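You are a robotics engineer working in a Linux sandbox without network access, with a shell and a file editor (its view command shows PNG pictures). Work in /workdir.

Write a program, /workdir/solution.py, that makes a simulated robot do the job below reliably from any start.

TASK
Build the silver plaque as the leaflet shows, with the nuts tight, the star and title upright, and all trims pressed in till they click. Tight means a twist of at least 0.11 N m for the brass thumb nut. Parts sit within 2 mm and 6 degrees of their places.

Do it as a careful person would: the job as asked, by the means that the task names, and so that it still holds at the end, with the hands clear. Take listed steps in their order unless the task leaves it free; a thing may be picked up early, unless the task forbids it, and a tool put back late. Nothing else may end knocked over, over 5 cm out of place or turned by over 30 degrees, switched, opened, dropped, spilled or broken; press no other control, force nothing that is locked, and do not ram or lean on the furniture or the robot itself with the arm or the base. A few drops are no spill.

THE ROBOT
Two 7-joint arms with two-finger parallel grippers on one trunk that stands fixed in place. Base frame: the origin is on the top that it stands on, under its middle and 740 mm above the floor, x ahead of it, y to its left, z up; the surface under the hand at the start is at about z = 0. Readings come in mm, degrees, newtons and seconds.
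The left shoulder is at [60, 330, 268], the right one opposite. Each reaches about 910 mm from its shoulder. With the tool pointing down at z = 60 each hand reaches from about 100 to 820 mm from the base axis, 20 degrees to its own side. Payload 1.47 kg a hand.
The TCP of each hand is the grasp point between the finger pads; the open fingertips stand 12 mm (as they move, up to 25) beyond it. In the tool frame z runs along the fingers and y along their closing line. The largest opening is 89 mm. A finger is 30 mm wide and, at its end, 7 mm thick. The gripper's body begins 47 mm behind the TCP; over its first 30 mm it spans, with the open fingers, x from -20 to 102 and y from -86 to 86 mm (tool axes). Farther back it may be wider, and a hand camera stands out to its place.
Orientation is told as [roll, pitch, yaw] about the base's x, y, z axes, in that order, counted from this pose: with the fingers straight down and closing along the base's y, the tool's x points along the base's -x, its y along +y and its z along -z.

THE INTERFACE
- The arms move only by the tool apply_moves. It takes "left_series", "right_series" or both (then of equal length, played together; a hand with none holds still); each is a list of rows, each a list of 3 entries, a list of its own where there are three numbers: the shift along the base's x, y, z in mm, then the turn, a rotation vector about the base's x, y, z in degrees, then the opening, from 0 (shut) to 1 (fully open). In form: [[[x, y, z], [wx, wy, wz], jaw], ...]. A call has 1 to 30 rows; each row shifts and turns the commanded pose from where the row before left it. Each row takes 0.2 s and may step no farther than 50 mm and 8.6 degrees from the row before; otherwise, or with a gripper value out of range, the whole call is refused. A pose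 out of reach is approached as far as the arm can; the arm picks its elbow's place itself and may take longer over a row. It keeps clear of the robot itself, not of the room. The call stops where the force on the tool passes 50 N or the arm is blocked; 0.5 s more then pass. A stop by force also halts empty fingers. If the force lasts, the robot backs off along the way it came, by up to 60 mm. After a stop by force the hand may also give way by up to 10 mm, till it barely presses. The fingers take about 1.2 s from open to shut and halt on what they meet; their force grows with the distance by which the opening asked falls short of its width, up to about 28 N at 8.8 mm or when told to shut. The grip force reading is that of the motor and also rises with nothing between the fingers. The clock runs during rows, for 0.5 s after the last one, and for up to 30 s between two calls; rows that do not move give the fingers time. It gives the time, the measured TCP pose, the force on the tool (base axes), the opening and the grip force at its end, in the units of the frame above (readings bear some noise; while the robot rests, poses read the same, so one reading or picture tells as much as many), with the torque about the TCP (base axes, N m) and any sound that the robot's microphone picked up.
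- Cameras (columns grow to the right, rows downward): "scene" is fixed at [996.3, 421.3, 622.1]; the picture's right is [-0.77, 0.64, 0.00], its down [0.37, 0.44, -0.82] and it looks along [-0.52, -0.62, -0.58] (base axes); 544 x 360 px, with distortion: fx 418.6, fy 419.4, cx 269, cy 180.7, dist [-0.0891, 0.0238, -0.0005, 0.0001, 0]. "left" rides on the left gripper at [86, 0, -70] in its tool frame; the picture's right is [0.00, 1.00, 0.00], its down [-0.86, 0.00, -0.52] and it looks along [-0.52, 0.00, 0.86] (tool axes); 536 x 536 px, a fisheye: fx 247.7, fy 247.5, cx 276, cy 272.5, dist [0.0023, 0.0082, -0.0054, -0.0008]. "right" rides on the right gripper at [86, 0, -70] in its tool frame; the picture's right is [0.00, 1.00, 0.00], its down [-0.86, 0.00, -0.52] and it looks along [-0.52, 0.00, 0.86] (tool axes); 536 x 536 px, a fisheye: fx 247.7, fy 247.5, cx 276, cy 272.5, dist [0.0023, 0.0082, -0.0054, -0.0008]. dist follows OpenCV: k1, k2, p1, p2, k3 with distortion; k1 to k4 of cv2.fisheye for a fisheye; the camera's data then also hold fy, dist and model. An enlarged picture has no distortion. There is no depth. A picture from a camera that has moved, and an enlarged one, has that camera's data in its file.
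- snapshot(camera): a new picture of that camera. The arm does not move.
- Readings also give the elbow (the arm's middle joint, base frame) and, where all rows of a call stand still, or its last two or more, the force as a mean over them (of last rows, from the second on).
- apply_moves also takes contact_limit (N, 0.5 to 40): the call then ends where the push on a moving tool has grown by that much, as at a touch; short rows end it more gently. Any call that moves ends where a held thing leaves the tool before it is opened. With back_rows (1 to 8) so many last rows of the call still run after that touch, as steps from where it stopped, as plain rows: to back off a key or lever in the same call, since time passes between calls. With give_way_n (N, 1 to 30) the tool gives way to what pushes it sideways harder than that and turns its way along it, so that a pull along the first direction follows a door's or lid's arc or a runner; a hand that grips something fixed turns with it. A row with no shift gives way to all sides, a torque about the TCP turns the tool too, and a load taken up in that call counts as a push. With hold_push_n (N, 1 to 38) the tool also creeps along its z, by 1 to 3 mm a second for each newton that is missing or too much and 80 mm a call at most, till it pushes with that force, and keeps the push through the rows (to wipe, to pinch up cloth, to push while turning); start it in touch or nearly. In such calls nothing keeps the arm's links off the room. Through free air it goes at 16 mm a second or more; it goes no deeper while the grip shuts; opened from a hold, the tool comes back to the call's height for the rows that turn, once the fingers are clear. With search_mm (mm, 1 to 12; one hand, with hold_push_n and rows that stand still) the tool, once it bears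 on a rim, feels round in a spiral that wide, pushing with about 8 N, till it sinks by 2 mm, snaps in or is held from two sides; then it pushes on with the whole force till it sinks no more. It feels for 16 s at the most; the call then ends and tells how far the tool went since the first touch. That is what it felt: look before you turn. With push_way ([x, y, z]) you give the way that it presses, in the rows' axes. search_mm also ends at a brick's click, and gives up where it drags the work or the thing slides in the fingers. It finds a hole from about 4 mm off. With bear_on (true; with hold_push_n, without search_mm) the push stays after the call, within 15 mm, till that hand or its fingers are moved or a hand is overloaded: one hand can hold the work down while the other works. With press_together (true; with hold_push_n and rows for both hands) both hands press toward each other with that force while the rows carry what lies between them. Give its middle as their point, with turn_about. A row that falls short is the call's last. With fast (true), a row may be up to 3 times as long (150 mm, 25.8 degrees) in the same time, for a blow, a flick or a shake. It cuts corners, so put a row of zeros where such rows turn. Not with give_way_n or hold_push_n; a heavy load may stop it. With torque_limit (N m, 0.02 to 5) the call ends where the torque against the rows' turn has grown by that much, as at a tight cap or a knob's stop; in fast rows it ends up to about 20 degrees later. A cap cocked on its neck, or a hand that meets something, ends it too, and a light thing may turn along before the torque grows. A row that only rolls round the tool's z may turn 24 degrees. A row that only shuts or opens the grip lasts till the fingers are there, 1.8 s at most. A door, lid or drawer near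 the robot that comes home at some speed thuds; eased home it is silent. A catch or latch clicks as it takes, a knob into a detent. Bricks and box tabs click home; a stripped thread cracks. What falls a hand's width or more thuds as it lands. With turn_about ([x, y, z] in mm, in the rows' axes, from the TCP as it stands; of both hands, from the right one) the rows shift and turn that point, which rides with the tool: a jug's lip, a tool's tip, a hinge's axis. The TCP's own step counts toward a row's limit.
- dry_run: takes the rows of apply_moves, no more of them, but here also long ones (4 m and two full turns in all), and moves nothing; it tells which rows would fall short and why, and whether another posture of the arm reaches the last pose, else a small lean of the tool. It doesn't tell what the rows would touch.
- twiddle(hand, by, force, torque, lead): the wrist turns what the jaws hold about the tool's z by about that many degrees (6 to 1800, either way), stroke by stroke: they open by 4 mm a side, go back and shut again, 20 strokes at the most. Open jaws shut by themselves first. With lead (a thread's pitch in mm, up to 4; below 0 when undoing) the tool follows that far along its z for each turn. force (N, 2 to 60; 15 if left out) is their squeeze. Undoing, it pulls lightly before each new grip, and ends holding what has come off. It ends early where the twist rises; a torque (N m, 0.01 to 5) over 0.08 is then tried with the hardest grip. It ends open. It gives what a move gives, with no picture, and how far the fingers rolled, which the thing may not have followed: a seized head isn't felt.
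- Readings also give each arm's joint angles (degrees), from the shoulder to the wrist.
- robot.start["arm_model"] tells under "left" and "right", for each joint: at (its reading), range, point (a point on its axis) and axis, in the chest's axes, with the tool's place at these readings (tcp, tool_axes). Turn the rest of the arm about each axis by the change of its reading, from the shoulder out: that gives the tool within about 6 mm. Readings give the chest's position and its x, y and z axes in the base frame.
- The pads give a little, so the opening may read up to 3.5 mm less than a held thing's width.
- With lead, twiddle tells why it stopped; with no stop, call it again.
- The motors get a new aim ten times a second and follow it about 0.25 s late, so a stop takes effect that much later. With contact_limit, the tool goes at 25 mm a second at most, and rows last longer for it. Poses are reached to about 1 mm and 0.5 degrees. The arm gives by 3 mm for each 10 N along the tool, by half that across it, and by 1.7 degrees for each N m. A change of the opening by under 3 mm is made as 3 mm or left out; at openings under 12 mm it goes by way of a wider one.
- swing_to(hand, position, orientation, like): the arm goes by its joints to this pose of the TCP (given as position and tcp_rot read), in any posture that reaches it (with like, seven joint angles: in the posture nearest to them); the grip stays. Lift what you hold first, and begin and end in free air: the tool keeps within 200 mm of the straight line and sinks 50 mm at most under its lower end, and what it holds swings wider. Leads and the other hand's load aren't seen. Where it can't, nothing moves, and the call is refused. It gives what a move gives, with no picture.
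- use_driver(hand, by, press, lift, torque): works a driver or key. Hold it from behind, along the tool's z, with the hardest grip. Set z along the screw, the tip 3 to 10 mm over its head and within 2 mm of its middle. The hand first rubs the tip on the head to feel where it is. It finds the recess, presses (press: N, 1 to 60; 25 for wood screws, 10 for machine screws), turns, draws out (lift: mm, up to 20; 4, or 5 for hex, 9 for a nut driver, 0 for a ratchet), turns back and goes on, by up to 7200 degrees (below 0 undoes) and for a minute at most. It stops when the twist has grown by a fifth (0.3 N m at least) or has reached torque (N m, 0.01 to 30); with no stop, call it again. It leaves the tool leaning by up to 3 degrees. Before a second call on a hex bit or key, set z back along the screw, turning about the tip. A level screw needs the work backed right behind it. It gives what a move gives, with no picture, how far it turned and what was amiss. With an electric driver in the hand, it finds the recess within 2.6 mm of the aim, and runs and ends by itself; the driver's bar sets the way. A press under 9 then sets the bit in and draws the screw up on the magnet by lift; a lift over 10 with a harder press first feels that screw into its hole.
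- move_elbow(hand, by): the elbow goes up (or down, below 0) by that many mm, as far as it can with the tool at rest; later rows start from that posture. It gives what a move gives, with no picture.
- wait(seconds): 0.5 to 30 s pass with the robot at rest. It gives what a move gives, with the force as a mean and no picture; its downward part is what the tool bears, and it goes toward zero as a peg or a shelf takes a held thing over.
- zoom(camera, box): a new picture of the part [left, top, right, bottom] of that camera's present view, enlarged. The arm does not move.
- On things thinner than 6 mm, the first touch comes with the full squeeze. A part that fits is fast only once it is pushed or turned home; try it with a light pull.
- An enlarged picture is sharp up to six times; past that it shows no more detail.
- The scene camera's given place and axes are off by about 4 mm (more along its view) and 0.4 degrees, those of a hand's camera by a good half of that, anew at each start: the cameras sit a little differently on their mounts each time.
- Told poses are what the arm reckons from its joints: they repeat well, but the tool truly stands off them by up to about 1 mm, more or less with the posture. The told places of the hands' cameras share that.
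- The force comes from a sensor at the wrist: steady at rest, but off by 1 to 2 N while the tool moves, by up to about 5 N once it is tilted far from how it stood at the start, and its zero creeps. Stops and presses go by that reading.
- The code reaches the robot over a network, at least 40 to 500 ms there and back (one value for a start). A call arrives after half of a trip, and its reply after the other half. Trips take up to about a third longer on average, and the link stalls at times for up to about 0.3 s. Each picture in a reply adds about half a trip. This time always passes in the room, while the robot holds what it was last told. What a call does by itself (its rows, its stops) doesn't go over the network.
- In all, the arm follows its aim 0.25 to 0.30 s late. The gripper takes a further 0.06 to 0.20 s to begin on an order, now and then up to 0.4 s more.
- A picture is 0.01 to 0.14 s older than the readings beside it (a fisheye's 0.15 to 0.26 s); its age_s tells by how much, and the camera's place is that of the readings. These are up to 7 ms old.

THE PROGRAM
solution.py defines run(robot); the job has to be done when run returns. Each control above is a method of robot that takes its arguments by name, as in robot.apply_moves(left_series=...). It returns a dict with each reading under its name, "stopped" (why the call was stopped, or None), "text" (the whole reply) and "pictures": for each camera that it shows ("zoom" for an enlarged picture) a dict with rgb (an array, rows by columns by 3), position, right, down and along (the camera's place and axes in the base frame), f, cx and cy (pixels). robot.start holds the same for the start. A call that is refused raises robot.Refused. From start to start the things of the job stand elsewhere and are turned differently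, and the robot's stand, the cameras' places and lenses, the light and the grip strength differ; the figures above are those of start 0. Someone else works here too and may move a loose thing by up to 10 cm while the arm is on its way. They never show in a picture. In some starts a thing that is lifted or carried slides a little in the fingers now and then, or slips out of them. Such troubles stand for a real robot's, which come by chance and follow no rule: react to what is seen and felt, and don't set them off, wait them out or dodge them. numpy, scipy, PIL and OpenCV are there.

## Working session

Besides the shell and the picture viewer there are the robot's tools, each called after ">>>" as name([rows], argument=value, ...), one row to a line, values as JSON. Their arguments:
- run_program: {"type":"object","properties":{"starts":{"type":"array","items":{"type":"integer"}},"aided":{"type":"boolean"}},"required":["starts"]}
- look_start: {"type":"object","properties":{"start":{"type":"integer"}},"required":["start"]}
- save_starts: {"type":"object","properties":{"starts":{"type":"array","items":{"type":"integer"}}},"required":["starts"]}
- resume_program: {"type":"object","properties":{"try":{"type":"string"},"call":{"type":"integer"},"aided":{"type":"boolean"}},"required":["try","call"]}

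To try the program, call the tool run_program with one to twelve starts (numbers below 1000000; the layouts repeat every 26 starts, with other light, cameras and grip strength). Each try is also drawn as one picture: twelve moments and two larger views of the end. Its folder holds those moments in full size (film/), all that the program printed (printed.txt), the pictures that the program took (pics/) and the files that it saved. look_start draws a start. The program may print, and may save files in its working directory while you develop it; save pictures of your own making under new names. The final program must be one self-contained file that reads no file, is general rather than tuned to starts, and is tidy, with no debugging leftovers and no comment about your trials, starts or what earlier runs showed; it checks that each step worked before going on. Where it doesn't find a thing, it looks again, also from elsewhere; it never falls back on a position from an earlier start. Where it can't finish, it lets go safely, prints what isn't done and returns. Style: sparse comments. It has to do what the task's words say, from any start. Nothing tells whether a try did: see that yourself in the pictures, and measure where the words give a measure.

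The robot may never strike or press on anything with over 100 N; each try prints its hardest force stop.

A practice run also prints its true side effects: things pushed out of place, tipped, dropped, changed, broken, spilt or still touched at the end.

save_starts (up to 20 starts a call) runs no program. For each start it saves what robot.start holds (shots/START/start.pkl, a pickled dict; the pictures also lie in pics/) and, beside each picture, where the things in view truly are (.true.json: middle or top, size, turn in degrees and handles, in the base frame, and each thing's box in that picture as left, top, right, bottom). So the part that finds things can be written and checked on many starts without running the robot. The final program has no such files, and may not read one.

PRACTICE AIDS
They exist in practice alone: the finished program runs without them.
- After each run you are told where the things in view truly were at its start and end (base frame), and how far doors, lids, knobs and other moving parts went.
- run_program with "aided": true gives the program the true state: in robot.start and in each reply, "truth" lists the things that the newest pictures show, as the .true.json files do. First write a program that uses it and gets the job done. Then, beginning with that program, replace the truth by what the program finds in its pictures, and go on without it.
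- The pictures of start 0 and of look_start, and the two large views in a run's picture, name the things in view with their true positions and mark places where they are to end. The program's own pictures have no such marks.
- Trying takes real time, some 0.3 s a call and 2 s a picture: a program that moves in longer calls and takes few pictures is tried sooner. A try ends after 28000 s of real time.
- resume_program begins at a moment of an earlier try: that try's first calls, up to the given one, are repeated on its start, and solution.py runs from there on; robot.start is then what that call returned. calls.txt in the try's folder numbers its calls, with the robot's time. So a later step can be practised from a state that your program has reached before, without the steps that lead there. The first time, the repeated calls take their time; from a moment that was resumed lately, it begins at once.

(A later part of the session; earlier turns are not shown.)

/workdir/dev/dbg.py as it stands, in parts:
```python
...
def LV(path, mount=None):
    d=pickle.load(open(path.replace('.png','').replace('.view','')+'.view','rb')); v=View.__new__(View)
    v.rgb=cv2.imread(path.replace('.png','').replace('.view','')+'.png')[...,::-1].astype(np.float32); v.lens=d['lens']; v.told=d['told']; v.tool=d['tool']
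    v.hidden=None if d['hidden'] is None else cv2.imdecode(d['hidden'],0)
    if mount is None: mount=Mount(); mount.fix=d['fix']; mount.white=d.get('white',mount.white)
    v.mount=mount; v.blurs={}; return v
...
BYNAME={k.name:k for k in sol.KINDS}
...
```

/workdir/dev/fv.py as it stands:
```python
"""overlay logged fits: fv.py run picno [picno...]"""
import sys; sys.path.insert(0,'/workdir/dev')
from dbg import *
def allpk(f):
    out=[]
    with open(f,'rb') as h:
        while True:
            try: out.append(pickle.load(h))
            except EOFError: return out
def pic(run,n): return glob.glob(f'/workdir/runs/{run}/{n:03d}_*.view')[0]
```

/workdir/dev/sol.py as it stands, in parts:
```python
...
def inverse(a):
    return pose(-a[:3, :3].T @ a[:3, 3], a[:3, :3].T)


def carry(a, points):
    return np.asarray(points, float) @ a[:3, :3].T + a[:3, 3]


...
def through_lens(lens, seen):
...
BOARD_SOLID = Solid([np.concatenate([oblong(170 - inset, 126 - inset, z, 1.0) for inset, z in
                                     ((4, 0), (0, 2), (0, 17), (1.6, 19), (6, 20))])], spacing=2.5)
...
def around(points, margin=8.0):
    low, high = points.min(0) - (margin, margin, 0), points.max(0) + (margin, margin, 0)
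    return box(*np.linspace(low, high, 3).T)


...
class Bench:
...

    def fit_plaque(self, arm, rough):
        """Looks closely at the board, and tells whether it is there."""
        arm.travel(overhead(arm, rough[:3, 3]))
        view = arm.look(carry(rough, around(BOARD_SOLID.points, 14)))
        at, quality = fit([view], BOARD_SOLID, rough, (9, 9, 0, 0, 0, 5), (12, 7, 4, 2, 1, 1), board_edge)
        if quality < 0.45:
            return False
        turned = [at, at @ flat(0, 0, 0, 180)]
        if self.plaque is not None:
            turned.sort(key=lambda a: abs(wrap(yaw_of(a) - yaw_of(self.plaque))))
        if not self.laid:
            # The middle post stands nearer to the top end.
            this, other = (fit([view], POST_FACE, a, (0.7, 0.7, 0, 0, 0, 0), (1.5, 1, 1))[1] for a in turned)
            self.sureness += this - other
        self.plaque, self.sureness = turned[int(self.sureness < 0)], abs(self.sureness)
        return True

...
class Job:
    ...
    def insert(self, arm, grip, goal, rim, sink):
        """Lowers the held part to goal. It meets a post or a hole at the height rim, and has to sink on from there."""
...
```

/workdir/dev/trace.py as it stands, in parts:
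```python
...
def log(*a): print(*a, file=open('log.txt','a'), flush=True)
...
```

```bash
cd /workdir; cat > /tmp/a.py <<'E'
import sys; sys.path.insert(0,'/workdir/dev')
from fv import *
run='018_start23'
L=LV(pic(run,2)).lens
def undist(px):
    K=np.array([[L['f'],0,L['cx']],[0,L['fy'],L['cy']],[0,0,1]])
    return cv2.fisheye.undistortPoints(np.array(px,float)[:,None],K,np.array(L['dist'],float))[:,0]
def frame(v,points):
    pixels = through_lens(L, carry(inverse(v.pose), points))
    low, high = pixels.min(0), pixels.max(0)
    half = np.clip((high - low).max() / 2, 45, 170)
    centre = np.clip((low + high) / 2, half, 535 - half)
    return [int(round(v)) for v in (*(centre - half), *(centre + half))]
def rep(v,points):
    b=frame(v,points); l=v.lens
    print('box',b,'zoom x',np.array([-l['cx'],535-l['cx']])/l['f'],'y',np.array([-l['cy'],535-l['cy']])/l['f'],'corners',undist([b[:2],(b[2],b[1]),(b[0],b[3]),b[2:]]).round(2).tolist(),'mid',undist([((b[0]+b[2])/2,b[1]),((b[0]+b[2])/2,b[3]),(b[0],(b[1]+b[3])/2)]).round(2).tolist())
for n,k,rough,at,q in allpk(f'runs/{run}/locs.pkl')[:3]:
    rep(LV(pic(run,n)),around(rough[None],38 if BYNAME[k].period else 24))
for n,w,g,at,q in allpk(f'runs/{run}/fits.pkl'):
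    if w.startswith('fit_plaque') : rep(LV(pic(run,n)),carry(g,around(BOARD_SOLID.points,14)))
for f in sorted(glob.glob(f'runs/{run}/*.view'))[:22]:
    l=LV(f).lens; print(f.split('/')[-1],round(l['f']),l['cx'],l['cy'],end=' | ')
E
python3 /tmp/a.py
```

```text
box [212, 184, 335, 307] zoom x [-0.28  0.25] y [-0.38  0.14] corners [[-0.28, -0.38], [0.25, -0.38], [-0.27, 0.14], [0.24, 0.14]] mid [[-0.01, -0.37], [-0.01, 0.14], [-0.27, -0.11]]
box [229, 205, 319, 295] zoom x [-0.2   0.18] y [-0.28  0.09] corners [[-0.2, -0.28], [0.18, -0.28], [-0.19, 0.09], [0.18, 0.09]] mid [[-0.01, -0.28], [-0.01, 0.09], [-0.19, -0.09]]
box [231, 204, 321, 294] zoom x [-0.19  0.18] y [-0.29  0.09] corners [[-0.19, -0.29], [0.19, -0.29], [-0.18, 0.09], [0.18, 0.09]] mid [[0.0, -0.28], [0.0, 0.09], [-0.18, -0.1]]
box [141, 7, 407, 273] zoom x [-2.14  2.14] y [-2.14  2.14] corners [[-1.17, -2.31], [1.12, -2.27], [-0.61, 0.0], [0.58, 0.0]] mid [[-0.01, -1.82], [-0.01, 0.0], [-0.68, -0.67]]
box [145, 8, 410, 273] zoom x [-2.14  2.14] y [-2.14  2.14] corners [[-1.11, -2.25], [1.15, -2.27], [-0.58, 0.0], [0.6, 0.0]] mid [[0.01, -1.8], [0.01, 0.0], [-0.65, -0.66]]
box [145, 8, 410, 273] zoom x [-2.14  2.14] y [-2.14  2.14] corners [[-1.11, -2.25], [1.15, -2.27], [-0.58, 0.0], [0.6, 0.0]] mid [[0.01, -1.8], [0.01, 0.0], [-0.65, -0.66]]
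box [146, 9, 407, 270] zoom x [-2.14  2.14] y [-2.14  2.14] corners [[-1.09, -2.21], [1.1, -2.22], [-0.58, -0.01], [0.58, -0.01]] mid [[0.0, -1.79], [0.0, -0.01], [-0.65, -0.67]]
box [144, 9, 405, 270] zoom x [-2.14  2.14] y [-2.14  2.14] corners [[-1.12, -2.23], [1.08, -2.2], [-0.59, -0.01], [0.57, -0.01]] mid [[-0.01, -1.79], [-0.01, -0.01], [-0.66, -0.67]]
box [144, 9, 405, 270] zoom x [-2.14  2.14] y [-2.14  2.14] corners [[-1.12, -2.23], [1.08, -2.2], [-0.59, -0.01], [0.57, -0.01]] mid [[-0.01, -1.79], [-0.01, -0.01], [-0.66, -0.67]]
001_overview.view 248 276.0 272.5 | 002_overviews.view 248 276.0 272.5 | 003_overviews.view 248 276.0 272.5 | 004_fit_plaque.view 125 267.8 267.8 | 005_fit_sheet.view 321 270.8 562.4 | 006_calibrate.view 125 267.8 267.8 | 007_calibrate.view 530 281.2 397.5 | 008_calibrate.view 558 289.5 415.3 | 009_calibrate.view 515 269.3 401.1 | 010_calibrate.view 125 267.8 267.8 | 011_fit_plaque.view 125 267.8 267.8 | 012_tile.view 592 264.6 477.6 | 013_tile.view 592 264.6 477.6 | 014_tile.view 586 262.9 478.0 | 015_tile.view 588 262.9 475.3 | 016_examine.view 978 274.7 376.5 | 017_examine.view 1012 274.7 383.9 | 018_examine.view 1010 279.1 388.6 | 019_examine.view 1422 273.7 409.6 | 020_examine.view 1422 267.8 403.3 | 021_examine.view 1424 280.1 403.8 | 022_examine.view 1424 280.1 397.5 | 
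```

```bash
cd /workdir; cat > dev/lg.sh <<'E'
#!/bin/bash
# lg.sh run from-regex [lines]: compact log
awk -v pat="$2" '$0~pat{f=1} f' /workdir/runs/$1/log.txt | grep -v '   pic' | grep -v 'go<travel<\(examine\|tile\|calibrate\|overview\|fit_plaque\|fit_sheet\)' | sed -e 's/, /,/g' -e 's/  */ /g' | cut -c1-${W:-190} | head -${3:-60}
E
chmod +x dev/lg.sh; grep -h 'calibrate \[\|fit survey\|fit fit_sheet' runs/018_*/log.txt | cut -c1-170; dev/lg.sh 018_start9 'fit survey' 100
```

```text
   fit fit_sheet<see_sheet<calibrate [ 391.49 -145.69   13.83] tilt 0 yaw 179.9 d [-2.51  0.71 -0.17  0.    0.   -0.1 ] q 0.46
   fit fit_sheet<see_sheet<calibrate [ 391.49 -140.06   13.77] tilt 0 yaw 179.9 d [-2.51  6.34 -0.23  0.    0.   -0.07] q 0.94
   fit fit_sheet<see_sheet<calibrate [ 391.45 -140.04   13.71] tilt 0 yaw 179.9 d [-0.03  0.02 -0.06 -0.17 -0.12 -0.  ] q 0.94
   calibrate [ 392.05 -140.52   13.77] tilt 0 yaw -180.0 q 0.83 [ 0.08  1.4   0.65  0.46 -0.1  -0.24]
   fit survey<refresh<find_parts [451.72 235.4    0.  ] tilt 0 yaw 0.1 d [ 1.72 -0.6   0.    0.    0.    0.15] q 0.68
   fit fit_sheet<see_sheet<calibrate [ 393.26 -257.23   14.65] tilt 0 yaw -179.9 d [-0.74  1.17  0.65  0.    0.    0.06] q 0.95
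   fit fit_sheet<see_sheet<calibrate [ 393.26 -257.23   14.65] tilt 0 yaw -179.9 d [-0.74  1.17  0.65  0.    0.    0.06] q 0.95
   fit fit_sheet<see_sheet<calibrate [ 393.22 -257.23   14.87] tilt 0 yaw -179.9 d [-0.05  0.    0.21 -0.23 -0.24 -0.01] q 0.97
   calibrate [ 391.15 -254.74   14.65] tilt 0 yaw 179.9 q 0.85 [-1.09 -1.1  -0.93  0.44 -0.27  0.04]
   fit fit_sheet<see_sheet<calibrate [ 389.86 -194.18   15.13] tilt 0 yaw -179.9 d [ 1.86 -1.28  1.13  0.    0.    0.12] q 0.95
   fit fit_sheet<see_sheet<calibrate [ 389.86 -194.18   15.13] tilt 0 yaw -179.9 d [ 1.86 -1.28  1.13  0.    0.    0.12] q 0.95
   fit fit_sheet<see_sheet<calibrate [ 389.85 -194.15   15.5 ] tilt 0 yaw -179.9 d [-0.01  0.02  0.38  0.07 -0.12  0.02] q 0.99
   calibrate [ 391.11 -190.89   15.1 ] tilt 0 yaw -180.0 q 0.84 [-0.47  2.64  1.94  0.11 -0.15 -0.  ]
   fit survey<refresh<find_parts [449.69 184.82   0.  ] tilt 0 yaw 0.1 d [ 3.69 -1.38  0.    0.    0.    0.07] q 0.72
   fit survey<refresh<tidy_all [449.49 184.82   0.  ] tilt 0 yaw 0.0 d [-0.2  -0.    0.    0.    0.   -0.05] q 0.61
   fit survey<refresh<tidy_all [449.54 185.03   0.  ] tilt 0 yaw 0.1 d [0.05 0.22 0.   0.   0.   0.11] q 0.66
   fit fit_sheet<see_sheet<calibrate [ 389.12 -306.97   15.54] tilt 0 yaw 179.7 d [ 1.12 -0.07  1.54  0.    0.   -0.32] q 0.89
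   fit fit_sheet<see_sheet<calibrate [ 389.12 -306.97   15.54] tilt 0 yaw 179.7 d [ 1.12 -0.07  1.54  0.    0.   -0.32] q 0.89
   fit fit_sheet<see_sheet<calibrate [ 389.15 -307.03   16.08] tilt 0 yaw 179.7 d [ 0.03 -0.07  0.54  0.24 -0.03 -0.01] q 0.98
   calibrate [ 391.66 -305.81   15.51] tilt 0 yaw 179.7 q 0.85 [ 2.85 -1.   -0.48 -0.    0.05  0.02]
   fit fit_sheet<see_sheet<calibrate [390.42 -93.35  14.34] tilt 0 yaw 179.0 d [ 0.42  3.05  0.34  0.    0.   -1.02] q 0.35
   fit fit_sheet<see_sheet<calibrate [390.42 -93.35  14.34] tilt 0 yaw 179.0 d [ 0.42  3.05  0.34  0.    0.   -1.02] q 0.35
   fit fit_sheet<see_sheet<calibrate [391.47 -93.31  18.35] tilt 0 yaw 180.0 d [ 1.06  0.05  4.   -0.24 -0.37  0.99] q 0.95
   calibrate [390.49 -91.43  18.35] tilt 0 yaw 179.8 q 0.86 [ 1.18  2.3   0.93  0.13 -0.06  0.09]
   fit survey<refresh<find_parts [449.69 284.59   0.  ] tilt 0 yaw -0.1 d [ 1.69  2.09  0.    0.    0.   -0.1 ] q 0.57
   fit survey<refresh<tidy_all [449.7  284.62   0.  ] tilt 0 yaw 0.1 d [0.01 0.03 0.   0.   0.   0.16] q 0.51
   fit survey<refresh<tidy_all [449.62 284.53   0.  ] tilt 0 yaw -0.0 d [-0.08 -0.1   0.    0.    0.   -0.08] q 0.56
   fit survey<refresh<tidy_all [449.78 284.61   0.  ] tilt 0 yaw -0.0 d [0.16 0.08 0.   0.   0.   0.02] q 0.57
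   fit survey<refresh<tidy_all [449.95 284.81   0.  ] tilt 0 yaw -0.0 d [ 0.16  0.2   0.    0.    0.   -0.04] q 0.52
   fit fit_sheet<see_sheet<calibrate [ 392.27 -203.49   13.57] tilt 0 yaw -179.7 d [ 0.27  1.51 -0.43  0.    0.    0.3 ] q 0.98
   fit fit_sheet<see_sheet<calibrate [ 392.27 -203.49   13.57] tilt 0 yaw -179.7 d [ 0.27  1.51 -0.43  0.    0.    0.3 ] q 0.98
   fit fit_sheet<see_sheet<calibrate [ 392.23 -203.49   13.43] tilt 0 yaw -179.7 d [-0.04 -0.   -0.14  0.2  -0.14 -0.01] q 0.98
   calibrate [ 390.95 -205.28   13.56] tilt 0 yaw 180.0 q 0.86 [-0.89  1.85  0.6  -0.03 -0.18  0.28]
 fit survey<refresh<find_parts [449.69 284.59 0. ] tilt 0 yaw -0.1 d [ 1.69 2.09 0. 0. 0. -0.1 ] q 0.57
 LOCATE nut [342.34 343.34 5.21] tilt 0 yaw 0.0 q 0.83 from [342.2 343.3 10. ]
 LOCATE star [391.59 284.44 10.76] tilt 0 yaw 55.9 q 0.88 from [389.6 282.7 10. ]
 LOCATE collar [404.22 222.42 7.74] tilt 0 yaw 0.0 q 0.54 from [402.8 222.7 10. ]
 LOCATE blue gem [410.03 207.36 22.03] tilt 180 yaw -90.0 q 0.81 from [408.2 208.3 10. ]
 LOCATE nut [387.53 186.56 11.42] tilt 0 yaw 0.0 q 0.82 from [384.8 186.7 10. ]
 LOCATE nut [348.86 203.85 8.98] tilt 26 yaw 168.8 q 0.85 from [345.2 204.7 10. ]
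 LOCATE blue gem [435.71 148.02 16.41] tilt 180 yaw -90.0 q 0.89 from [435.2 147.7 10. ]
 LOCATE nut [534.63 162.86 5.54] tilt 0 yaw 0.0 q 0.83 from [533. 162.1 10. ]
 LOCATE collar [539.63 231.43 11.31] tilt 0 yaw 0.0 q 0.84 from [537.2 231.1 10. ]
 LOCATE red gem [591.56 270.5 15.65] tilt 0 yaw 0.0 q 0.78 from [590. 273.1 10. ]
 LOCATE collar [532.75 313.48 11.02] tilt 0 yaw 0.0 q 0.81 from [531.2 313.3 10. ]
 LOCATE collar [595.78 361.39 11.35] tilt 0 yaw 0.0 q 0.76 from [596. 361.9 10. ]
 LOCATE title [492.92 393.2 15.28] tilt 3 yaw 140.4 q 0.82 from [488.6 394.9 10. ]
==== step 1 setting the small parts upright after call 137 real 286
#138 259s l go<travel<confirm 13 [419.6,202.2,83.0] [0.1,0.1,150.1] F [0.3,0.0,0.1] Tz 0.0 gap 22.7 0.2 j7 -8.4 
 fit confirm<pick<tidy [410.1 207.46 22.03] tilt 180 yaw -90.0 d [0.08 0.1 0. 0. 0. 0. ] q 0.88
 TAKE blue gem [419.55 201.86 37.36] yaw 150 held [-11. 0. 15.33] open 22.6 score -9.8
#140 261s l go<take<pick 3 [419.9,201.9,56.4] [0.1,0.1,150.1] F [0.2,-0.1,0.1] Tz 0.0 gap 22.7 0.1 j7 -13.4 
#141 262s l settle<take<pick 3 [418.7,201.7,56.4] [0.0,-0.3,149.6] F [0.2,-0.2,0.1] Tz 0.0 gap 22.7 0.1 j7 -13.4 
#142 264s l settle<take<pick 3 [419.8,202.2,56.9] [0.0,-0.1,150.2] F [0.2,0.0,0.0] Tz 0.0 gap 22.7 0.1 j7 -13.1 
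#143 266s l settle<take<pick 3 [420.2,201.3,56.6] [-0.3,0.2,150.0] F [0.2,0.1,0.2] Tz -0.01 gap 22.7 0.1 j7 -12.6 
#144 268s l feel<take<pick 8 [420.1,201.9,37.1] [-0.3,0.2,150.0] F [0.3,-0.2,0.4] Tz -0.01 gap 22.7 0.0 j7 -16.9 
#145 270s l grip<take<pick 1 [420.1,201.8,37.1] [-0.3,0.2,150.0] F [0.2,0.0,0.1] Tz -0.01 gap 14.0 19.8 j7 -16.9 
#146 272s l feel<rise<take 4 [420.1,201.8,50.9] [-0.3,0.2,150.1] F [0.1,0.2,0.2] Tz -0.01 gap 14.0 19.2 j7 -13.8 
#147 278s l go<travel<set_down 20 [482.4,210.4,53.7] [-0.3,65.2,124.0] F [-1.5,-1.1,-1.5] Tz 0.23 gap 14.0 19.7 j7 -156.4 
#148 280s l feel<set_down<tidy 6 [482.3,210.7,38.3] [-0.2,65.1,124.0] F [-1.8,-1.3,-1.5] Tz 0.28 gap 14.0 19.3 j7 -157.6 
#149 282s l feel<set_down<tidy 13 [482.4,210.7,34.3] [-0.2,65.2,124.0] F [-1.7,-1.1,-1.0] Tz 0.26 gap 14.0 19.4 j7 -158.0 ['stopped in row 7 (left hand): the force on the']
#150 284s l grip<release<set_down 1 [482.4,210.7,34.2] [-0.2,65.2,124.0] F [-1.6,-1.1,-1.3] Tz 0.24 gap 21.6 0.1 j7 -158.0 
#151 286s l feel<rise<release 4 [482.4,210.3,47.9] [-0.3,65.1,124.0] F [-1.6,-1.0,-1.6] Tz 0.23 gap 21.6 0.0 j7 -157.0 
 LOCATE blue gem [488.89 203.61 17.78] tilt 90 yaw -60.2 q 0.79 from [490.21 199.24 15.27]
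#158 305s l go<travel<confirm 19 [495.0,193.3,83.9] [-0.1,0.0,119.7] F [0.2,0.4,0.3] Tz -0.01 gap 22.7 0.0 j7 -52.6 
 fit confirm<pick<tidy [488.71 203.71 17.78] tilt 90 yaw -60.2 d [-0.18 0.1 0. 0. 0. 0. ] q 0.76
 TAKE blue gem [494.66 193.55 38.75] yaw 120 held [-11.6 0. 20.97] open 22.6 score 1.1
#160 307s l go<take<pick 3 [494.3,193.2,54.1] [-0.1,0.0,119.7] F [0.3,0.2,0.2] Tz 0.0 gap 22.7 0.0 j7 -56.9 
#161 309s l settle<take<pick 3 [494.8,193.0,54.5] [-0.1,0.1,120.2] F [0.4,0.4,0.1] Tz -0.01 gap 22.7 0.1 j7 -56.5 
#162 310s l settle<take<pick 3 [495.1,193.6,55.2] [0.0,0.1,119.8] F [0.1,0.3,0.0] Tz 0.0 gap 22.7 0.1 j7 -56.9 
#163 312s l settle<take<pick 3 [494.9,193.3,54.4] [0.0,0.1,119.7] F [0.4,0.3,0.1] Tz 0.0 gap 22.7 0.0 j7 -57.1 
#164 314s l feel<take<pick 7 [494.8,193.1,38.5] [0.1,0.0,119.7] F [0.5,0.3,0.6] Tz 0.0 gap 22.7 0.3 j7 -58.9 
#165 316s l grip<take<pick 1 [494.6,193.2,38.5] [0.2,0.0,119.7] F [0.6,0.4,0.6] Tz 0.0 gap 13.2 24.2 j7 -58.9 
#166 318s l feel<rise<take 4 [494.9,193.8,53.0] [0.2,0.0,119.8] F [0.3,0.0,0.4] Tz 0.0 gap 13.2 24.5 j7 -57.1 
#167 322s l go<travel<set_down 15 [499.2,207.6,56.0] [-0.2,43.5,123.5] F [-1.2,-0.6,-0.9] Tz 0.13 gap 13.2 24.0 j7 -137.9 
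#168 324s l feel<set_down<tidy 6 [498.9,207.3,39.6] [-0.2,43.5,123.5] F [-1.0,-0.7,-0.8] Tz 0.13 gap 13.2 24.2 j7 -140.6 
#169 326s l feel<set_down<tidy 13 [498.9,207.9,37.6] [-0.2,43.5,123.6] F [-0.9,-0.3,-0.6] Tz 0.12 gap 13.2 24.1 j7 -140.9 ['stopped in row 6 (left hand): the force on the']
#170 328s l grip<release<set_down 1 [498.8,207.8,37.5] [-0.2,43.5,123.5] F [-1.0,-0.5,-1.1] Tz 0.11 gap 20.8 0.1 j7 -140.9 
#171 330s l feel<rise<release 4 [498.8,207.4,51.7] [-0.2,43.5,123.5] F [-1.1,-0.6,-1.0] Tz 0.13 gap 20.8 0.1 j7 -138.7 
 LOCATE blue gem [503.6 200.36 15.59] tilt 40 yaw -56.8 q 0.85 from [504.2 200.05 18.09]
#178 348s l go<travel<confirm 18 [509.1,192.1,85.2] [0.0,0.0,123.1] F [0.1,0.2,0.5] Tz -0.02 gap 22.7 0.0 j7 -51.5 
 fit confirm<pick<tidy [503.4 199.93 15.59] tilt 40 yaw -56.8 d [-0.2 -0.43 0. 0. 0. 0. ] q 0.76
 TAKE blue gem [508.87 192.32 40.79] yaw 123 held [-9.62 -0. 25.2 ] open 22.6 score 6.9
#180 351s l go<take<pick 3 [509.4,192.7,56.9] [0.0,0.0,123.1] F [0.0,0.1,0.3] Tz 0.0 gap 22.7 0.0 j7 -54.5 
#181 352s l settle<take<pick 3 [508.9,192.2,56.6] [0.0,0.0,123.5] F [0.0,0.1,0.3] Tz 0.0 gap 22.7 0.0 j7 -53.9 
#182 355s l feel<take<pick 7 [508.6,191.8,41.0] [0.0,0.0,123.5] F [0.1,0.3,0.5] Tz -0.01 gap 22.7 0.1 j7 -55.5 
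#183 356s l grip<take<pick 1 [508.7,191.7,41.3] [0.0,0.0,123.5] F [-0.7,0.3,3.1] Tz -0.01 gap 13.2 21.3 j7 -55.5 
#184 358s l feel<rise<take 4 [508.4,191.8,48.8] [-0.1,0.2,123.5] F [0.2,0.3,0.4] Tz -0.01 gap 6.8 0.3 j7 -54.6 ['stopped in row 3 (left hand): the held thing left the tool; the commanded pos
!!!! TROUBLE the left hand is caught ['tidy_all','<genexpr>','tidy','pick','_take2','take','rise']
#185 359s l grip<release<let_go 1 [508.2,192.0,48.7] [-0.1,0.1,123.5] F [0.2,0.1,0.2] Tz 0.0 gap 11.6 0.0 j7 -54.6 
#186 361s l feel<rise<release 4 [508.2,192.1,62.9] [-0.1,0.1,123.5] F [0.2,0.0,0.1] Tz -0.01 gap 11.6 0.1 j7 -53.0 
#187 363s l go<travel<let_go 5 [508.5,191.7,112.2] [-0.1,0.1,123.5] F [0.1,0.2,0.2] Tz 0.0 gap 11.6 0.2 j7 -47.5 
 fit survey<refresh<tidy_all [449.7 284.62 0. ] tilt 0 yaw 0.1 d [0.01 0.03 0. 0. 0. 0.16] q 0.51
 LOCATE blue gem [501.46 198.19 18.1 ] tilt 91 yaw -97.9 q 0.82 from [497.6 193.59 10. ]
#202 391s l go<travel<confirm 5 [499.7,187.4,83.9] [0.1,-0.1,82.0] F [0.0,0.3,0.5] Tz -0.02 gap 22.7 0.1 j7 -83.6 
 fit confirm<pick<tidy [501.52 198.65 18.1 ] tilt 91 yaw -97.9 d [0.06 0.46 0. 0. 0. 0. ] q 0.77
 TAKE blue gem [499.87 186.7 38.97] yaw 82 held [-11.6 -0. 20.86] open 22.6 score 1.1
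#204 393s l go<take<pick 3 [499.9,187.6,54.8] [0.1,-0.1,82.0] F [0.1,0.2,0.5] Tz -0.01 gap 22.7 0.1 j7 -85.0 
#205 395s l settle<take<pick 3 [500.3,186.2,55.0] [0.0,-0.1,82.5] F [0.0,0.0,0.4] Tz -0.01 gap 22.7 0.0 j7 -84.3 
#206 396s l settle<take<pick 3 [499.7,187.1,54.7] [-0.1,0.0,82.0] F [-0.1,0.2,0.2] Tz 0.0 gap 22.7 0.1 j7 -84.8 
#207 398s l settle<take<pick 3 [499.9,187.1,55.0] [0.2,0.4,82.0] F [-0.1,0.0,0.5] Tz 0.0 gap 22.7 0.0 j7 -85.5 
#208 400s l feel<take<pick 7 [499.5,186.6,39.2] [0.2,0.4,82.1] F [-0.2,0.3,0.4] Tz -0.01 gap 22.7 0.1 j7 -86.2 
#209 402s l grip<take<pick 1 [501.5,186.1,42.7] [-0.2,0.4,82.1] F [0.7,0.4,5.3] Tz -0.01 gap 6.8 6.0 j7 -85.9 
!!!! TROUBLE the fingers missed the blue gem ['tidy_all','<genexpr>','tidy','pick','_take2','take']
#210 404s l grip<release<let_go 1 [501.8,186.1,44.1] [-0.2,0.3,82.1] F [-0.2,0.0,0.3] Tz 0.0 gap 11.9 0.0 j7 -85.8 
#211 406s l feel<rise<release 4 [499.8,186.5,53.8] [-0.2,0.3,82.1] F [0.1,0.1,0.2] Tz 0.0 gap 11.9 0.0 j7 -85.2 
#212 408s l go<travel<let_go 5 [499.8,186.8,112.5] [0.0,0.3,82.1] F [0.2,0.2,0.2] Tz -0.01 gap 11.9 0.0 j7 -82.5 
 fit survey<refresh<tidy_all [449.62 284.53 0. ] tilt 0 yaw -0.0 d [-0.08 -0.1 0. 0. 0. -0.08] q 0.56
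#221 425s l go<travel<confirm 8 [340.0,205.3,80.9] [-0.1,0.0,168.9] F [0.0,0.1,0.7] Tz 0.0 gap 27.3 0.0 j7 14.2 
 fit confirm<pick<tidy [349.31 203.18 8.98] tilt 26 yaw 168.8 d [ 0.44 -0.67 -0. 0. 0. 0. ] q 0.65
 TAKE nut [339.97 205.6 36.27] yaw 169 held [ 9.06 0. 27.29] open 26.8 score 6.9
#223 427s l go<take<pick 3 [340.3,204.8,55.0] [-0.1,0.0,168.9] F [0.0,0.0,0.3] Tz 0.0 gap 27.3 0.1 j7 14.0 
#224 429s l settle<take<pick 3 [340.3,206.0,54.5] [-0.1,0.1,168.9] F [0.2,0.1,0.6] Tz -0.01 gap 27.3 0.0 j7 13.8 
#225 430s l settle<take<pick 3 [339.6,205.2,54.8] [0.3,-0.1,168.9] F [0.0,0.0,0.5] Tz -0.01 gap 27.3 0.2 j7 13.2 
#226 432s l settle<take<pick 3 [340.4,206.3,54.5] [-0.2,0.0,168.6] F [0.3,-0.1,0.4] Tz -0.01 gap 27.3 0.0 j7 13.6 
#227 434s l feel<take<pick 8 [340.2,206.0,36.5] [-0.2,0.0,168.6] F [0.2,-0.1,0.5] Tz 0.0 gap 27.3 0.0 j7 13.4 
#228 437s l grip<take<pick 1 [340.2,205.9,36.6] [-0.2,0.0,168.6] F [0.2,-0.1,0.8] Tz 0.0 gap 16.7 20.1 j7 13.4 
#229 438s l feel<rise<take 4 [340.1,206.2,50.3] [-0.2,0.0,168.6] F [0.1,0.1,0.3] Tz -0.02 gap 16.7 19.9 j7 13.5 
#230 444s l go<travel<set_down 15 [388.7,335.2,56.3] [-0.3,-26.0,164.9] F [0.8,0.6,1.1] Tz 0.04 gap 16.7 19.9 j7 -10.8 
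#231 447s l feel<set_down<tidy 6 [388.3,335.5,40.4] [-0.3,-25.9,164.9] F [0.7,0.6,1.1] Tz 0.05 gap 16.7 20.1 j7 -11.1 
#232 448s l feel<set_down<tidy 13 [388.5,335.6,40.3] [-0.3,-25.9,164.9] F [0.5,0.5,1.6] Tz 0.03 gap 16.7 19.5 j7 -11.1 ['stopped in row 3 (left hand): the force on the']
#233 450s l grip<release<set_down 1 [388.5,335.6,40.2] [-0.3,-25.9,164.9] F [1.0,0.4,1.2] Tz 0.03 gap 24.3 0.1 j7 -11.1 
#234 452s l feel<rise<release 4 [388.4,335.9,54.5] [-0.3,-25.9,164.9] F [0.7,0.2,1.2] Tz 0.02 gap 24.3 0.0 j7 -10.9 
 LOCATE nut [382.35 337.51 11.18] tilt 0 yaw 0.0 q 0.81 from [384.66 336.75 19.65]
#241 468s l go<travel<confirm 7 [499.6,186.3,84.0] [0.1,0.2,82.0] F [0.4,-0.4,0.8] Tz 0.0 gap 22.4 0.0 j7 -85.8 
 fit confirm<pick<tidy [504.04 198.05 18.1 ] tilt 91 yaw -97.9 d [ 2.58 -0.14 0. 0. 0. 0. ] q 0.78
 LOCATE blue gem [504.4 197.73 18.43] tilt 91 yaw -99.6 q 0.82 from [500.71 192.74 18.04]
#249 486s l go<travel<pick 24 [502.6,187.1,84.0] [0.0,-0.3,80.6] F [0.0,-0.3,0.8] Tz 0.0 gap 22.4 0.1 j7 -87.0 
 TAKE blue gem [502.46 186.29 39.23] yaw 80 held [-11.6 -0. 20.8] open 22.6 score 1.1
#250 488s l go<take<pick 3 [502.1,186.5,55.0] [0.0,-0.3,80.6] F [0.1,-0.3,1.0] Tz 0.0 gap 22.4 0.1 j7 -88.8 
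#251 489s l settle<take<pick 3 [503.2,186.2,55.4] [0.1,0.2,80.4] F [0.0,-0.2,0.7] Tz 0.0 gap 22.4 0.0 j7 -89.8 
#252 491s l settle<take<pick 3 [502.3,185.7,54.9] [0.0,0.1,80.4] F [0.2,-0.3,0.6] Tz -0.01 gap 22.4 0.0 j7 -89.5 
#253 493s l settle<take<pick 3 [502.8,187.3,55.3] [0.0,0.1,80.4] F [-0.1,-0.3,0.7] Tz 0.0 gap 22.4 0.0 j7 -89.7 
```

```bash
cd /workdir; dev/lg.sh 018_start5 'fit survey' 400 | grep -v 'settle<\|feel<rise\|go<take\|fit survey' | cut -c1-175 | head -75; echo; dev/lg.sh 018_start23 'fit survey' 400 | grep  'LOCATE\|TAKE\|grip<take\|====' 
```

```text
 LOCATE title [449.66 249.88 12.89] tilt 2 yaw -180.0 q 0.78 from [448.4 249.4 10. ]
 LOCATE red gem [521.54 225.07 11.13] tilt 0 yaw 0.0 q 0.72 from [518. 223. 10.]
 LOCATE collar [574.4 285.89 6.89] tilt 0 yaw 0.0 q 0.72 from [574.4 286.6 10. ]
 LOCATE nut [610.4 211.07 9.88] tilt 90 yaw -8.8 q 0.81 from [617. 209.8 10. ]
 LOCATE nut [568.47 107.31 6.35] tilt 0 yaw 0.0 q 0.74 from [567.2 107.2 10. ]
 LOCATE nut [539.26 53.52 0.84] tilt 0 yaw 0.0 q 0.74 from [539. 53.2 10. ]
 LOCATE blue gem [484.6 131.97 11.66] tilt 0 yaw 0.0 q 0.77 from [484.4 133. 10. ]
 LOCATE collar [426.66 70.53 4.99] tilt 26 yaw -92.1 q 0.73 from [426.2 68.8 10. ]
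 LOCATE collar [390.59 66.96 0.97] tilt 0 yaw 0.0 q 0.62 from [391.4 67.6 10. ]
 LOCATE blue gem [380.57 115.93 10.96] tilt 0 yaw 0.0 q 0.85 from [378.2 116.2 10. ]
 LOCATE nut [347.13 110.87 4.22] tilt 21 yaw -179.4 q 0.77 from [345.2 110.8 10. ]
 LOCATE star [391.75 184.74 6.82] tilt 0 yaw 56.3 q 0.82 from [390.8 185.8 10. ]
 LOCATE collar [340.54 276.11 8.39] tilt 90 yaw -8.5 q 0.60 from [343.4 275.8 10. ]
==== step 1 setting the small parts upright after call 107 real 209
#108 167s l go<travel<confirm 16 [352.1,275.3,77.2] [0.1,-0.3,171.7] F [0.5,-0.2,0.1] Tz 0.0 gap 24.4 0.0 j7 16.9 
 fit confirm<pick<tidy [340.53 275.95 8.39] tilt 90 yaw -8.5 d [-0.01 -0.16 -0. 0. 0. 0. ] q 0.45
 TAKE collar [352.21 274.36 32.39] yaw 171 held [-11.8 -0. 24. ] open 24.6 score 1.4
#111 170s l feel<take<pick 6 [352.8,274.3,32.6] [0.1,-0.2,171.7] F [0.3,-0.2,0.0] Tz -0.01 gap 24.4 0.0 j7 11.8 
#112 172s l grip<take<pick 1 [352.7,274.3,32.5] [0.0,0.0,171.6] F [0.5,0.3,0.1] Tz -0.01 gap 14.8 20.3 j7 12.2 
#114 180s l go<travel<set_down 24 [379.9,269.8,52.2] [0.5,64.9,106.6] F [0.1,0.1,-0.3] Tz -0.07 gap 14.8 20.2 j7 -97.0 
#115 182s l feel<set_down<tidy 6 [379.7,269.9,36.5] [0.5,64.9,106.6] F [0.4,0.0,-0.3] Tz -0.1 gap 14.8 20.2 j7 -98.5 
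#116 184s l feel<set_down<tidy 13 [380.0,270.1,30.2] [0.5,64.9,106.6] F [0.1,-0.1,0.1] Tz -0.05 gap 14.8 19.9 j7 -99.1 ['stopped in row 10 (left hand): the force on th']
#117 185s l grip<release<set_down 1 [380.0,270.2,30.2] [0.5,64.9,106.6] F [0.2,0.1,-0.4] Tz -0.08 gap 23.1 0.0 j7 -99.1 
 LOCATE collar [383.85 253.76 7.15] tilt 0 yaw 0.0 q 0.72 from [385.04 252.47 12.35]
#125 203s l go<travel<confirm 11 [339.0,111.6,77.0] [-0.1,0.2,-179.3] F [0.4,-0.2,0.0] Tz -0.01 gap 27.2 0.0 j7 41.9 
 fit confirm<pick<tidy [347.37 110.84 4.22] tilt 21 yaw -179.4 d [ 0.24 -0.03 0. 0. 0. 0. ] q 0.77
 TAKE nut [338.65 110.78 31.76] yaw -179 held [ 8.48 0. 27.54] open 26.8 score 6.8
#131 210s l feel<take<pick 8 [339.1,110.9,32.0] [0.0,0.3,-179.3] F [0.2,-0.1,0.0] Tz -0.01 gap 27.2 0.1 j7 37.8 
#132 211s l grip<take<pick 1 [339.0,110.9,31.9] [0.0,0.3,-179.2] F [0.2,-0.1,0.1] Tz -0.01 gap 11.2 0.0 j7 37.8 
!!!! TROUBLE the fingers missed the nut ['tidy_all','<genexpr>','tidy','pick','_take2','take']
#133 212s l grip<release<let_go 1 [339.1,111.0,31.9] [0.0,0.3,-179.2] F [0.0,-0.1,0.0] Tz -0.01 gap 16.0 0.0 j7 37.8 
#135 216s l go<travel<let_go 5 [339.3,111.4,111.8] [0.0,0.3,-179.2] F [0.2,-0.4,-0.1] Tz -0.01 gap 16.0 0.1 j7 44.4 
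 LOCATE nut [330.22 168.04 0.9 ] tilt 0 yaw 0.0 q 0.79 from [330.8 168.22 10. ]
#150 237s l go<travel<confirm 7 [426.4,57.4,75.6] [0.1,0.0,88.0] F [-0.2,0.2,0.0] Tz -0.02 gap 24.1 0.1 j7 -65.5 
 fit confirm<pick<tidy [426.15 70.06 4.99] tilt 26 yaw -92.1 d [-0.51 -0.47 0. 0. 0. 0. ] q 0.86
 TAKE collar [426.17 57.01 31.17] yaw 88 held [-13.53 0. 26.18] open 24.6 score 6.6
#156 244s l feel<take<pick 6 [426.1,57.8,30.9] [0.1,-0.3,87.9] F [0.3,-0.2,-0.1] Tz 0.0 gap 24.1 0.1 j7 -69.8 
#157 245s l grip<take<pick 1 [426.4,56.4,31.1] [0.1,-0.2,87.9] F [0.2,-0.3,0.2] Tz -0.01 gap 16.0 18.6 j7 -69.7 
#159 250s l go<travel<set_down 14 [504.8,99.3,112.2] [0.1,1.5,85.1] F [0.0,0.0,0.0] Tz -0.02 gap 8.8 0.2 j7 -80.2 ['stopped in row 7 (left hand): the held thing left the tool;
!!!! TROUBLE the left hand did not get to [504. 100. 57.] ['tidy_all','<genexpr>','tidy','set_down','travel','go']
#160 251s l grip<release<let_go 1 [504.8,99.6,112.1] [0.1,1.4,85.1] F [0.2,0.4,0.0] Tz -0.02 gap 14.0 0.2 j7 -80.1 
#162 254s l go<travel<let_go 2 [504.6,99.5,126.2] [0.0,-0.1,85.1] F [0.1,0.0,-0.2] Tz -0.01 gap 14.0 0.1 j7 -77.2 
 LOCATE red gem [515.11 267.45 13.54] tilt 90 yaw -69.6 q 0.72 from [515. 262.42 10. ]
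 LOCATE collar [532.05 189.31 7.15] tilt 0 yaw 0.0 q 0.72 from [531.2 189.22 10. ]
#183 287s l go<travel<confirm 20 [519.6,257.2,79.0] [0.0,0.1,110.5] F [0.2,0.3,0.0] Tz 0.0 gap 22.8 0.0 j7 -68.9 
 fit confirm<pick<tidy [515.03 267.49 13.54] tilt 90 yaw -69.6 d [-0.08 0.05 0. 0. 0. 0. ] q 0.68
 TAKE red gem [519.16 256.58 34.49] yaw 110 held [-11.6 0. 20.95] open 22.6 score 1.1
#189 294s l feel<take<pick 7 [519.2,256.9,34.1] [0.3,0.0,110.3] F [0.0,0.1,-0.1] Tz 0.01 gap 22.8 0.0 j7 -74.0 
#190 296s l grip<take<pick 1 [519.1,256.9,34.1] [0.3,0.0,110.3] F [0.2,0.2,0.2] Tz 0.01 gap 14.0 19.5 j7 -74.0 
#192 301s l go<travel<set_down 14 [516.9,261.3,56.6] [0.0,38.3,105.7] F [0.2,0.3,-0.4] Tz -0.05 gap 14.0 20.0 j7 -135.0 
#193 303s l feel<set_down<tidy 6 [517.2,261.3,40.5] [0.0,38.3,105.8] F [0.3,0.2,-0.4] Tz -0.05 gap 14.0 20.3 j7 -137.6 
#194 306s l feel<set_down<tidy 13 [516.9,261.3,35.3] [0.0,38.3,105.7] F [0.2,0.1,0.4] Tz -0.03 gap 14.0 20.3 j7 -138.4 ['stopped in row 9 (left hand): the force on the']
#195 307s l grip<release<set_down 1 [516.8,261.4,35.2] [0.0,38.3,105.7] F [0.2,0.2,0.1] Tz -0.03 gap 22.0 0.2 j7 -138.5 
 LOCATE red gem [517.03 258.19 11.22] tilt 39 yaw -72.7 q 0.81 from [519.11 253.44 15.58]
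#203 324s l go<travel<confirm 20 [519.0,248.3,81.6] [0.0,0.1,107.2] F [0.2,0.0,-0.1] Tz 0.0 gap 22.8 0.0 j7 -71.0 
 fit confirm<pick<tidy [516.85 258.24 11.22] tilt 39 yaw -72.7 d [-0.18 0.05 0. 0. 0. 0. ] q 0.82
 TAKE red gem [519.87 249.09 36.5 ] yaw 107 held [-9.52 -0. 25.28] open 22.6 score 6.9
#209 331s l feel<take<pick 7 [519.8,248.6,35.7] [-0.2,-0.2,107.2] F [0.1,0.2,0.1] Tz 0.01 gap 22.8 0.1 j7 -74.2 
#210 332s l grip<take<pick 1 [520.0,248.6,35.8] [-0.2,-0.2,107.2] F [0.3,0.4,0.5] Tz 0.01 gap 14.0 20.0 j7 -74.2 
#212 338s l go<travel<set_down 14 [517.7,243.0,57.2] [-0.4,38.7,105.8] F [0.1,0.5,-0.6] Tz -0.04 gap 14.0 19.6 j7 -134.4 
#213 340s l feel<set_down<tidy 6 [517.4,243.0,41.5] [-0.4,38.7,105.8] F [0.0,0.3,-0.5] Tz -0.03 gap 14.0 20.0 j7 -137.1 
#214 342s l feel<set_down<tidy 13 [517.2,242.9,37.0] [-0.4,38.7,105.8] F [0.2,0.1,-0.2] Tz -0.03 gap 14.0 20.0 j7 -137.9 ['stopped in row 8 (left hand): the force on the']
#215 343s l grip<release<set_down 1 [517.2,242.9,36.9] [-0.3,38.7,105.8] F [0.1,0.2,-0.3] Tz -0.03 gap 22.0 0.1 j7 -137.9 
 LOCATE red gem [518.81 235.19 11.17] tilt 0 yaw 0.0 q 0.72 from [519.39 235.67 17.16]
#223 359s l go<travel<confirm 13 [623.7,209.3,75.6] [-0.2,0.0,171.1] F [-0.3,0.1,-0.2] Tz 0.0 gap 26.8 0.0 j7 -9.1 
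 fit confirm<pick<tidy [610.74 210.69 9.88] tilt 90 yaw -8.8 d [ 0.34 -0.37 0. 0. 0. 0. ] q 0.67
 TAKE nut [623.25 209.07 30.84] yaw 171 held [-13. -0. 20.96] open 26.8 score 3.7
#228 365s l feel<take<pick 8 [623.5,208.7,31.2] [0.0,0.1,171.1] F [-0.1,0.1,0.1] Tz -0.01 gap 26.8 0.1 j7 -10.5 
#229 367s l grip<take<pick 1 [623.5,209.0,31.0] [0.0,0.1,171.1] F [-0.2,0.1,-0.1] Tz -0.01 gap 17.2 20.3 j7 -10.6 
#231 374s l go<travel<set_down 22 [554.9,182.7,52.3] [0.0,64.7,124.1] F [-0.1,0.2,-0.9] Tz -0.05 gap 17.2 20.3 j7 -157.1 
#232 376s l feel<set_down<tidy 6 [555.1,182.4,37.0] [0.1,64.7,124.2] F [0.2,0.2,-0.7] Tz -0.08 gap 17.2 20.2 j7 -158.9 
#233 378s l feel<set_down<tidy 13 [554.7,182.4,30.9] [0.1,64.7,124.1] F [-0.1,0.6,-0.2] Tz -0.07 gap 17.2 20.4 j7 -159.6 ['stopped in row 10 (left hand): the force on th']
#234 379s l grip<release<set_down 1 [554.7,182.4,30.8] [0.1,64.7,124.1] F [-0.2,0.3,-0.3] Tz -0.04 gap 25.2 0.1 j7 -159.7 
 LOCATE nut [562.01 170.66 7.39] tilt 0 yaw 0.0 q 0.77 from [564.23 168.26 16.97]
==== step 2 readying the right hand after call 241 real 463

 LOCATE star [392.34 303.31 5.99] tilt 0 yaw 60.5 q 0.84 from [392. 303.4 10. ]
 LOCATE nut [489.44 288.36 6.03] tilt 0 yaw 0.0 q 0.77 from [489.2 288.4 10. ]
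 LOCATE collar [510.46 331.33 6.62] tilt 0 yaw 0.0 q 0.77 from [511.4 332.8 10. ]
 LOCATE collar [504.91 389.66 -0.14] tilt 0 yaw 0.0 q 0.65 from [507.8 389.2 10. ]
 LOCATE nut [536.31 240.57 6.37] tilt 0 yaw 0.0 q 0.78 from [536. 242.2 10. ]
 LOCATE collar [545.92 156.7 6.55] tilt 0 yaw 0.0 q 0.76 from [546.2 157. 10. ]
 LOCATE collar [513.75 156.44 6.63] tilt 0 yaw 0.0 q 0.71 from [512.6 157. 10. ]
 LOCATE nut [492.44 110.3 0.43] tilt 0 yaw 0.0 q 0.73 from [495.2 111.4 10. ]
 LOCATE nut [414.28 119.75 8.45] tilt 88 yaw -84.9 q 0.84 from [416. 112.6 10. ]
 LOCATE blue gem [375.83 125.97 11.26] tilt 0 yaw 0.0 q 0.78 from [374. 125.8 10. ]
 LOCATE blue gem [358.55 160.23 11.04] tilt 0 yaw 0.0 q 0.77 from [356.6 160.6 10. ]
 LOCATE red gem [324.49 222.6 11.73] tilt 180 yaw -90.0 q 0.75 from [326.6 223.6 10. ]
 LOCATE title [616.23 280.99 8.64] tilt 14 yaw -135.5 q 0.63 from [617.6 280. 10. ]
==== step 1 setting the small parts upright after call 107 real 218
 TAKE title [617.5 280.7 35.07] yaw 135 held [-1.11 0. 26.47] open 26.0 score 6.0
#115 193s l grip<take<pick 1 [617.1,280.3,34.6] [0.2,0.2,135.2] F [-0.1,-0.2,-0.2] Tz -0.01 gap 18.5 22.4 j7 -70.1 
 LOCATE title [564.97 285.71 10.7 ] tilt 3 yaw -146.4 q 0.75 from [566.44 286.39 16. ]
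 TAKE nut [415.87 101.82 29.69] yaw 95 held [-18. -0. 21.24] open 26.8 score 3.8
#135 232s l grip<take<pick 1 [416.4,102.0,29.7] [0.0,-0.1,95.2] F [-0.4,-0.2,0.5] Tz 0.0 gap 17.2 16.1 j7 -83.5 
 LOCATE nut [402.15 171.18 6.55] tilt 0 yaw 0.0 q 0.74 from [402. 167.65 16.7 ]
 TAKE red gem [335.49 222.6 27.06] yaw -180 held [-11. 0. 15.33] open 22.6 score -7.7
#155 274s l grip<take<pick 1 [335.7,223.2,26.5] [0.0,-0.1,-179.8] F [-0.1,-0.2,0.2] Tz -0.01 gap 13.9 18.5 j7 -22.5 
 LOCATE red gem [385.43 227.63 14.12] tilt 94 yaw -79.3 q 0.71 from [386.11 219.01 13.43]
 TAKE red gem [387.57 216.24 34.67] yaw 101 held [-11.59 0. 20.55] open 22.6 score 1.1
#175 317s l grip<take<pick 1 [387.4,215.8,35.0] [-0.2,0.0,100.6] F [-0.1,-0.1,0.2] Tz 0.0 gap 13.9 16.6 j7 -97.9 
 LOCATE red gem [386.47 221.11 11.22] tilt 41 yaw -73.9 q 0.78 from [386.79 217.85 14.73]
 TAKE red gem [389.14 211.81 36.37] yaw 106 held [-9.67 -0. 25.15] open 22.6 score 6.9
#193 354s l grip<take<pick 1 [388.8,212.6,36.7] [0.0,0.1,106.2] F [-0.2,0.0,0.5] Tz 0.0 gap 13.9 16.5 j7 -94.4 
 LOCATE red gem [386.55 218.28 11.23] tilt 0 yaw 0.0 q 0.74 from [385.83 218.66 16.09]
==== step 2 readying the right hand after call 205 real 436
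==== end after call 218 real 457
```

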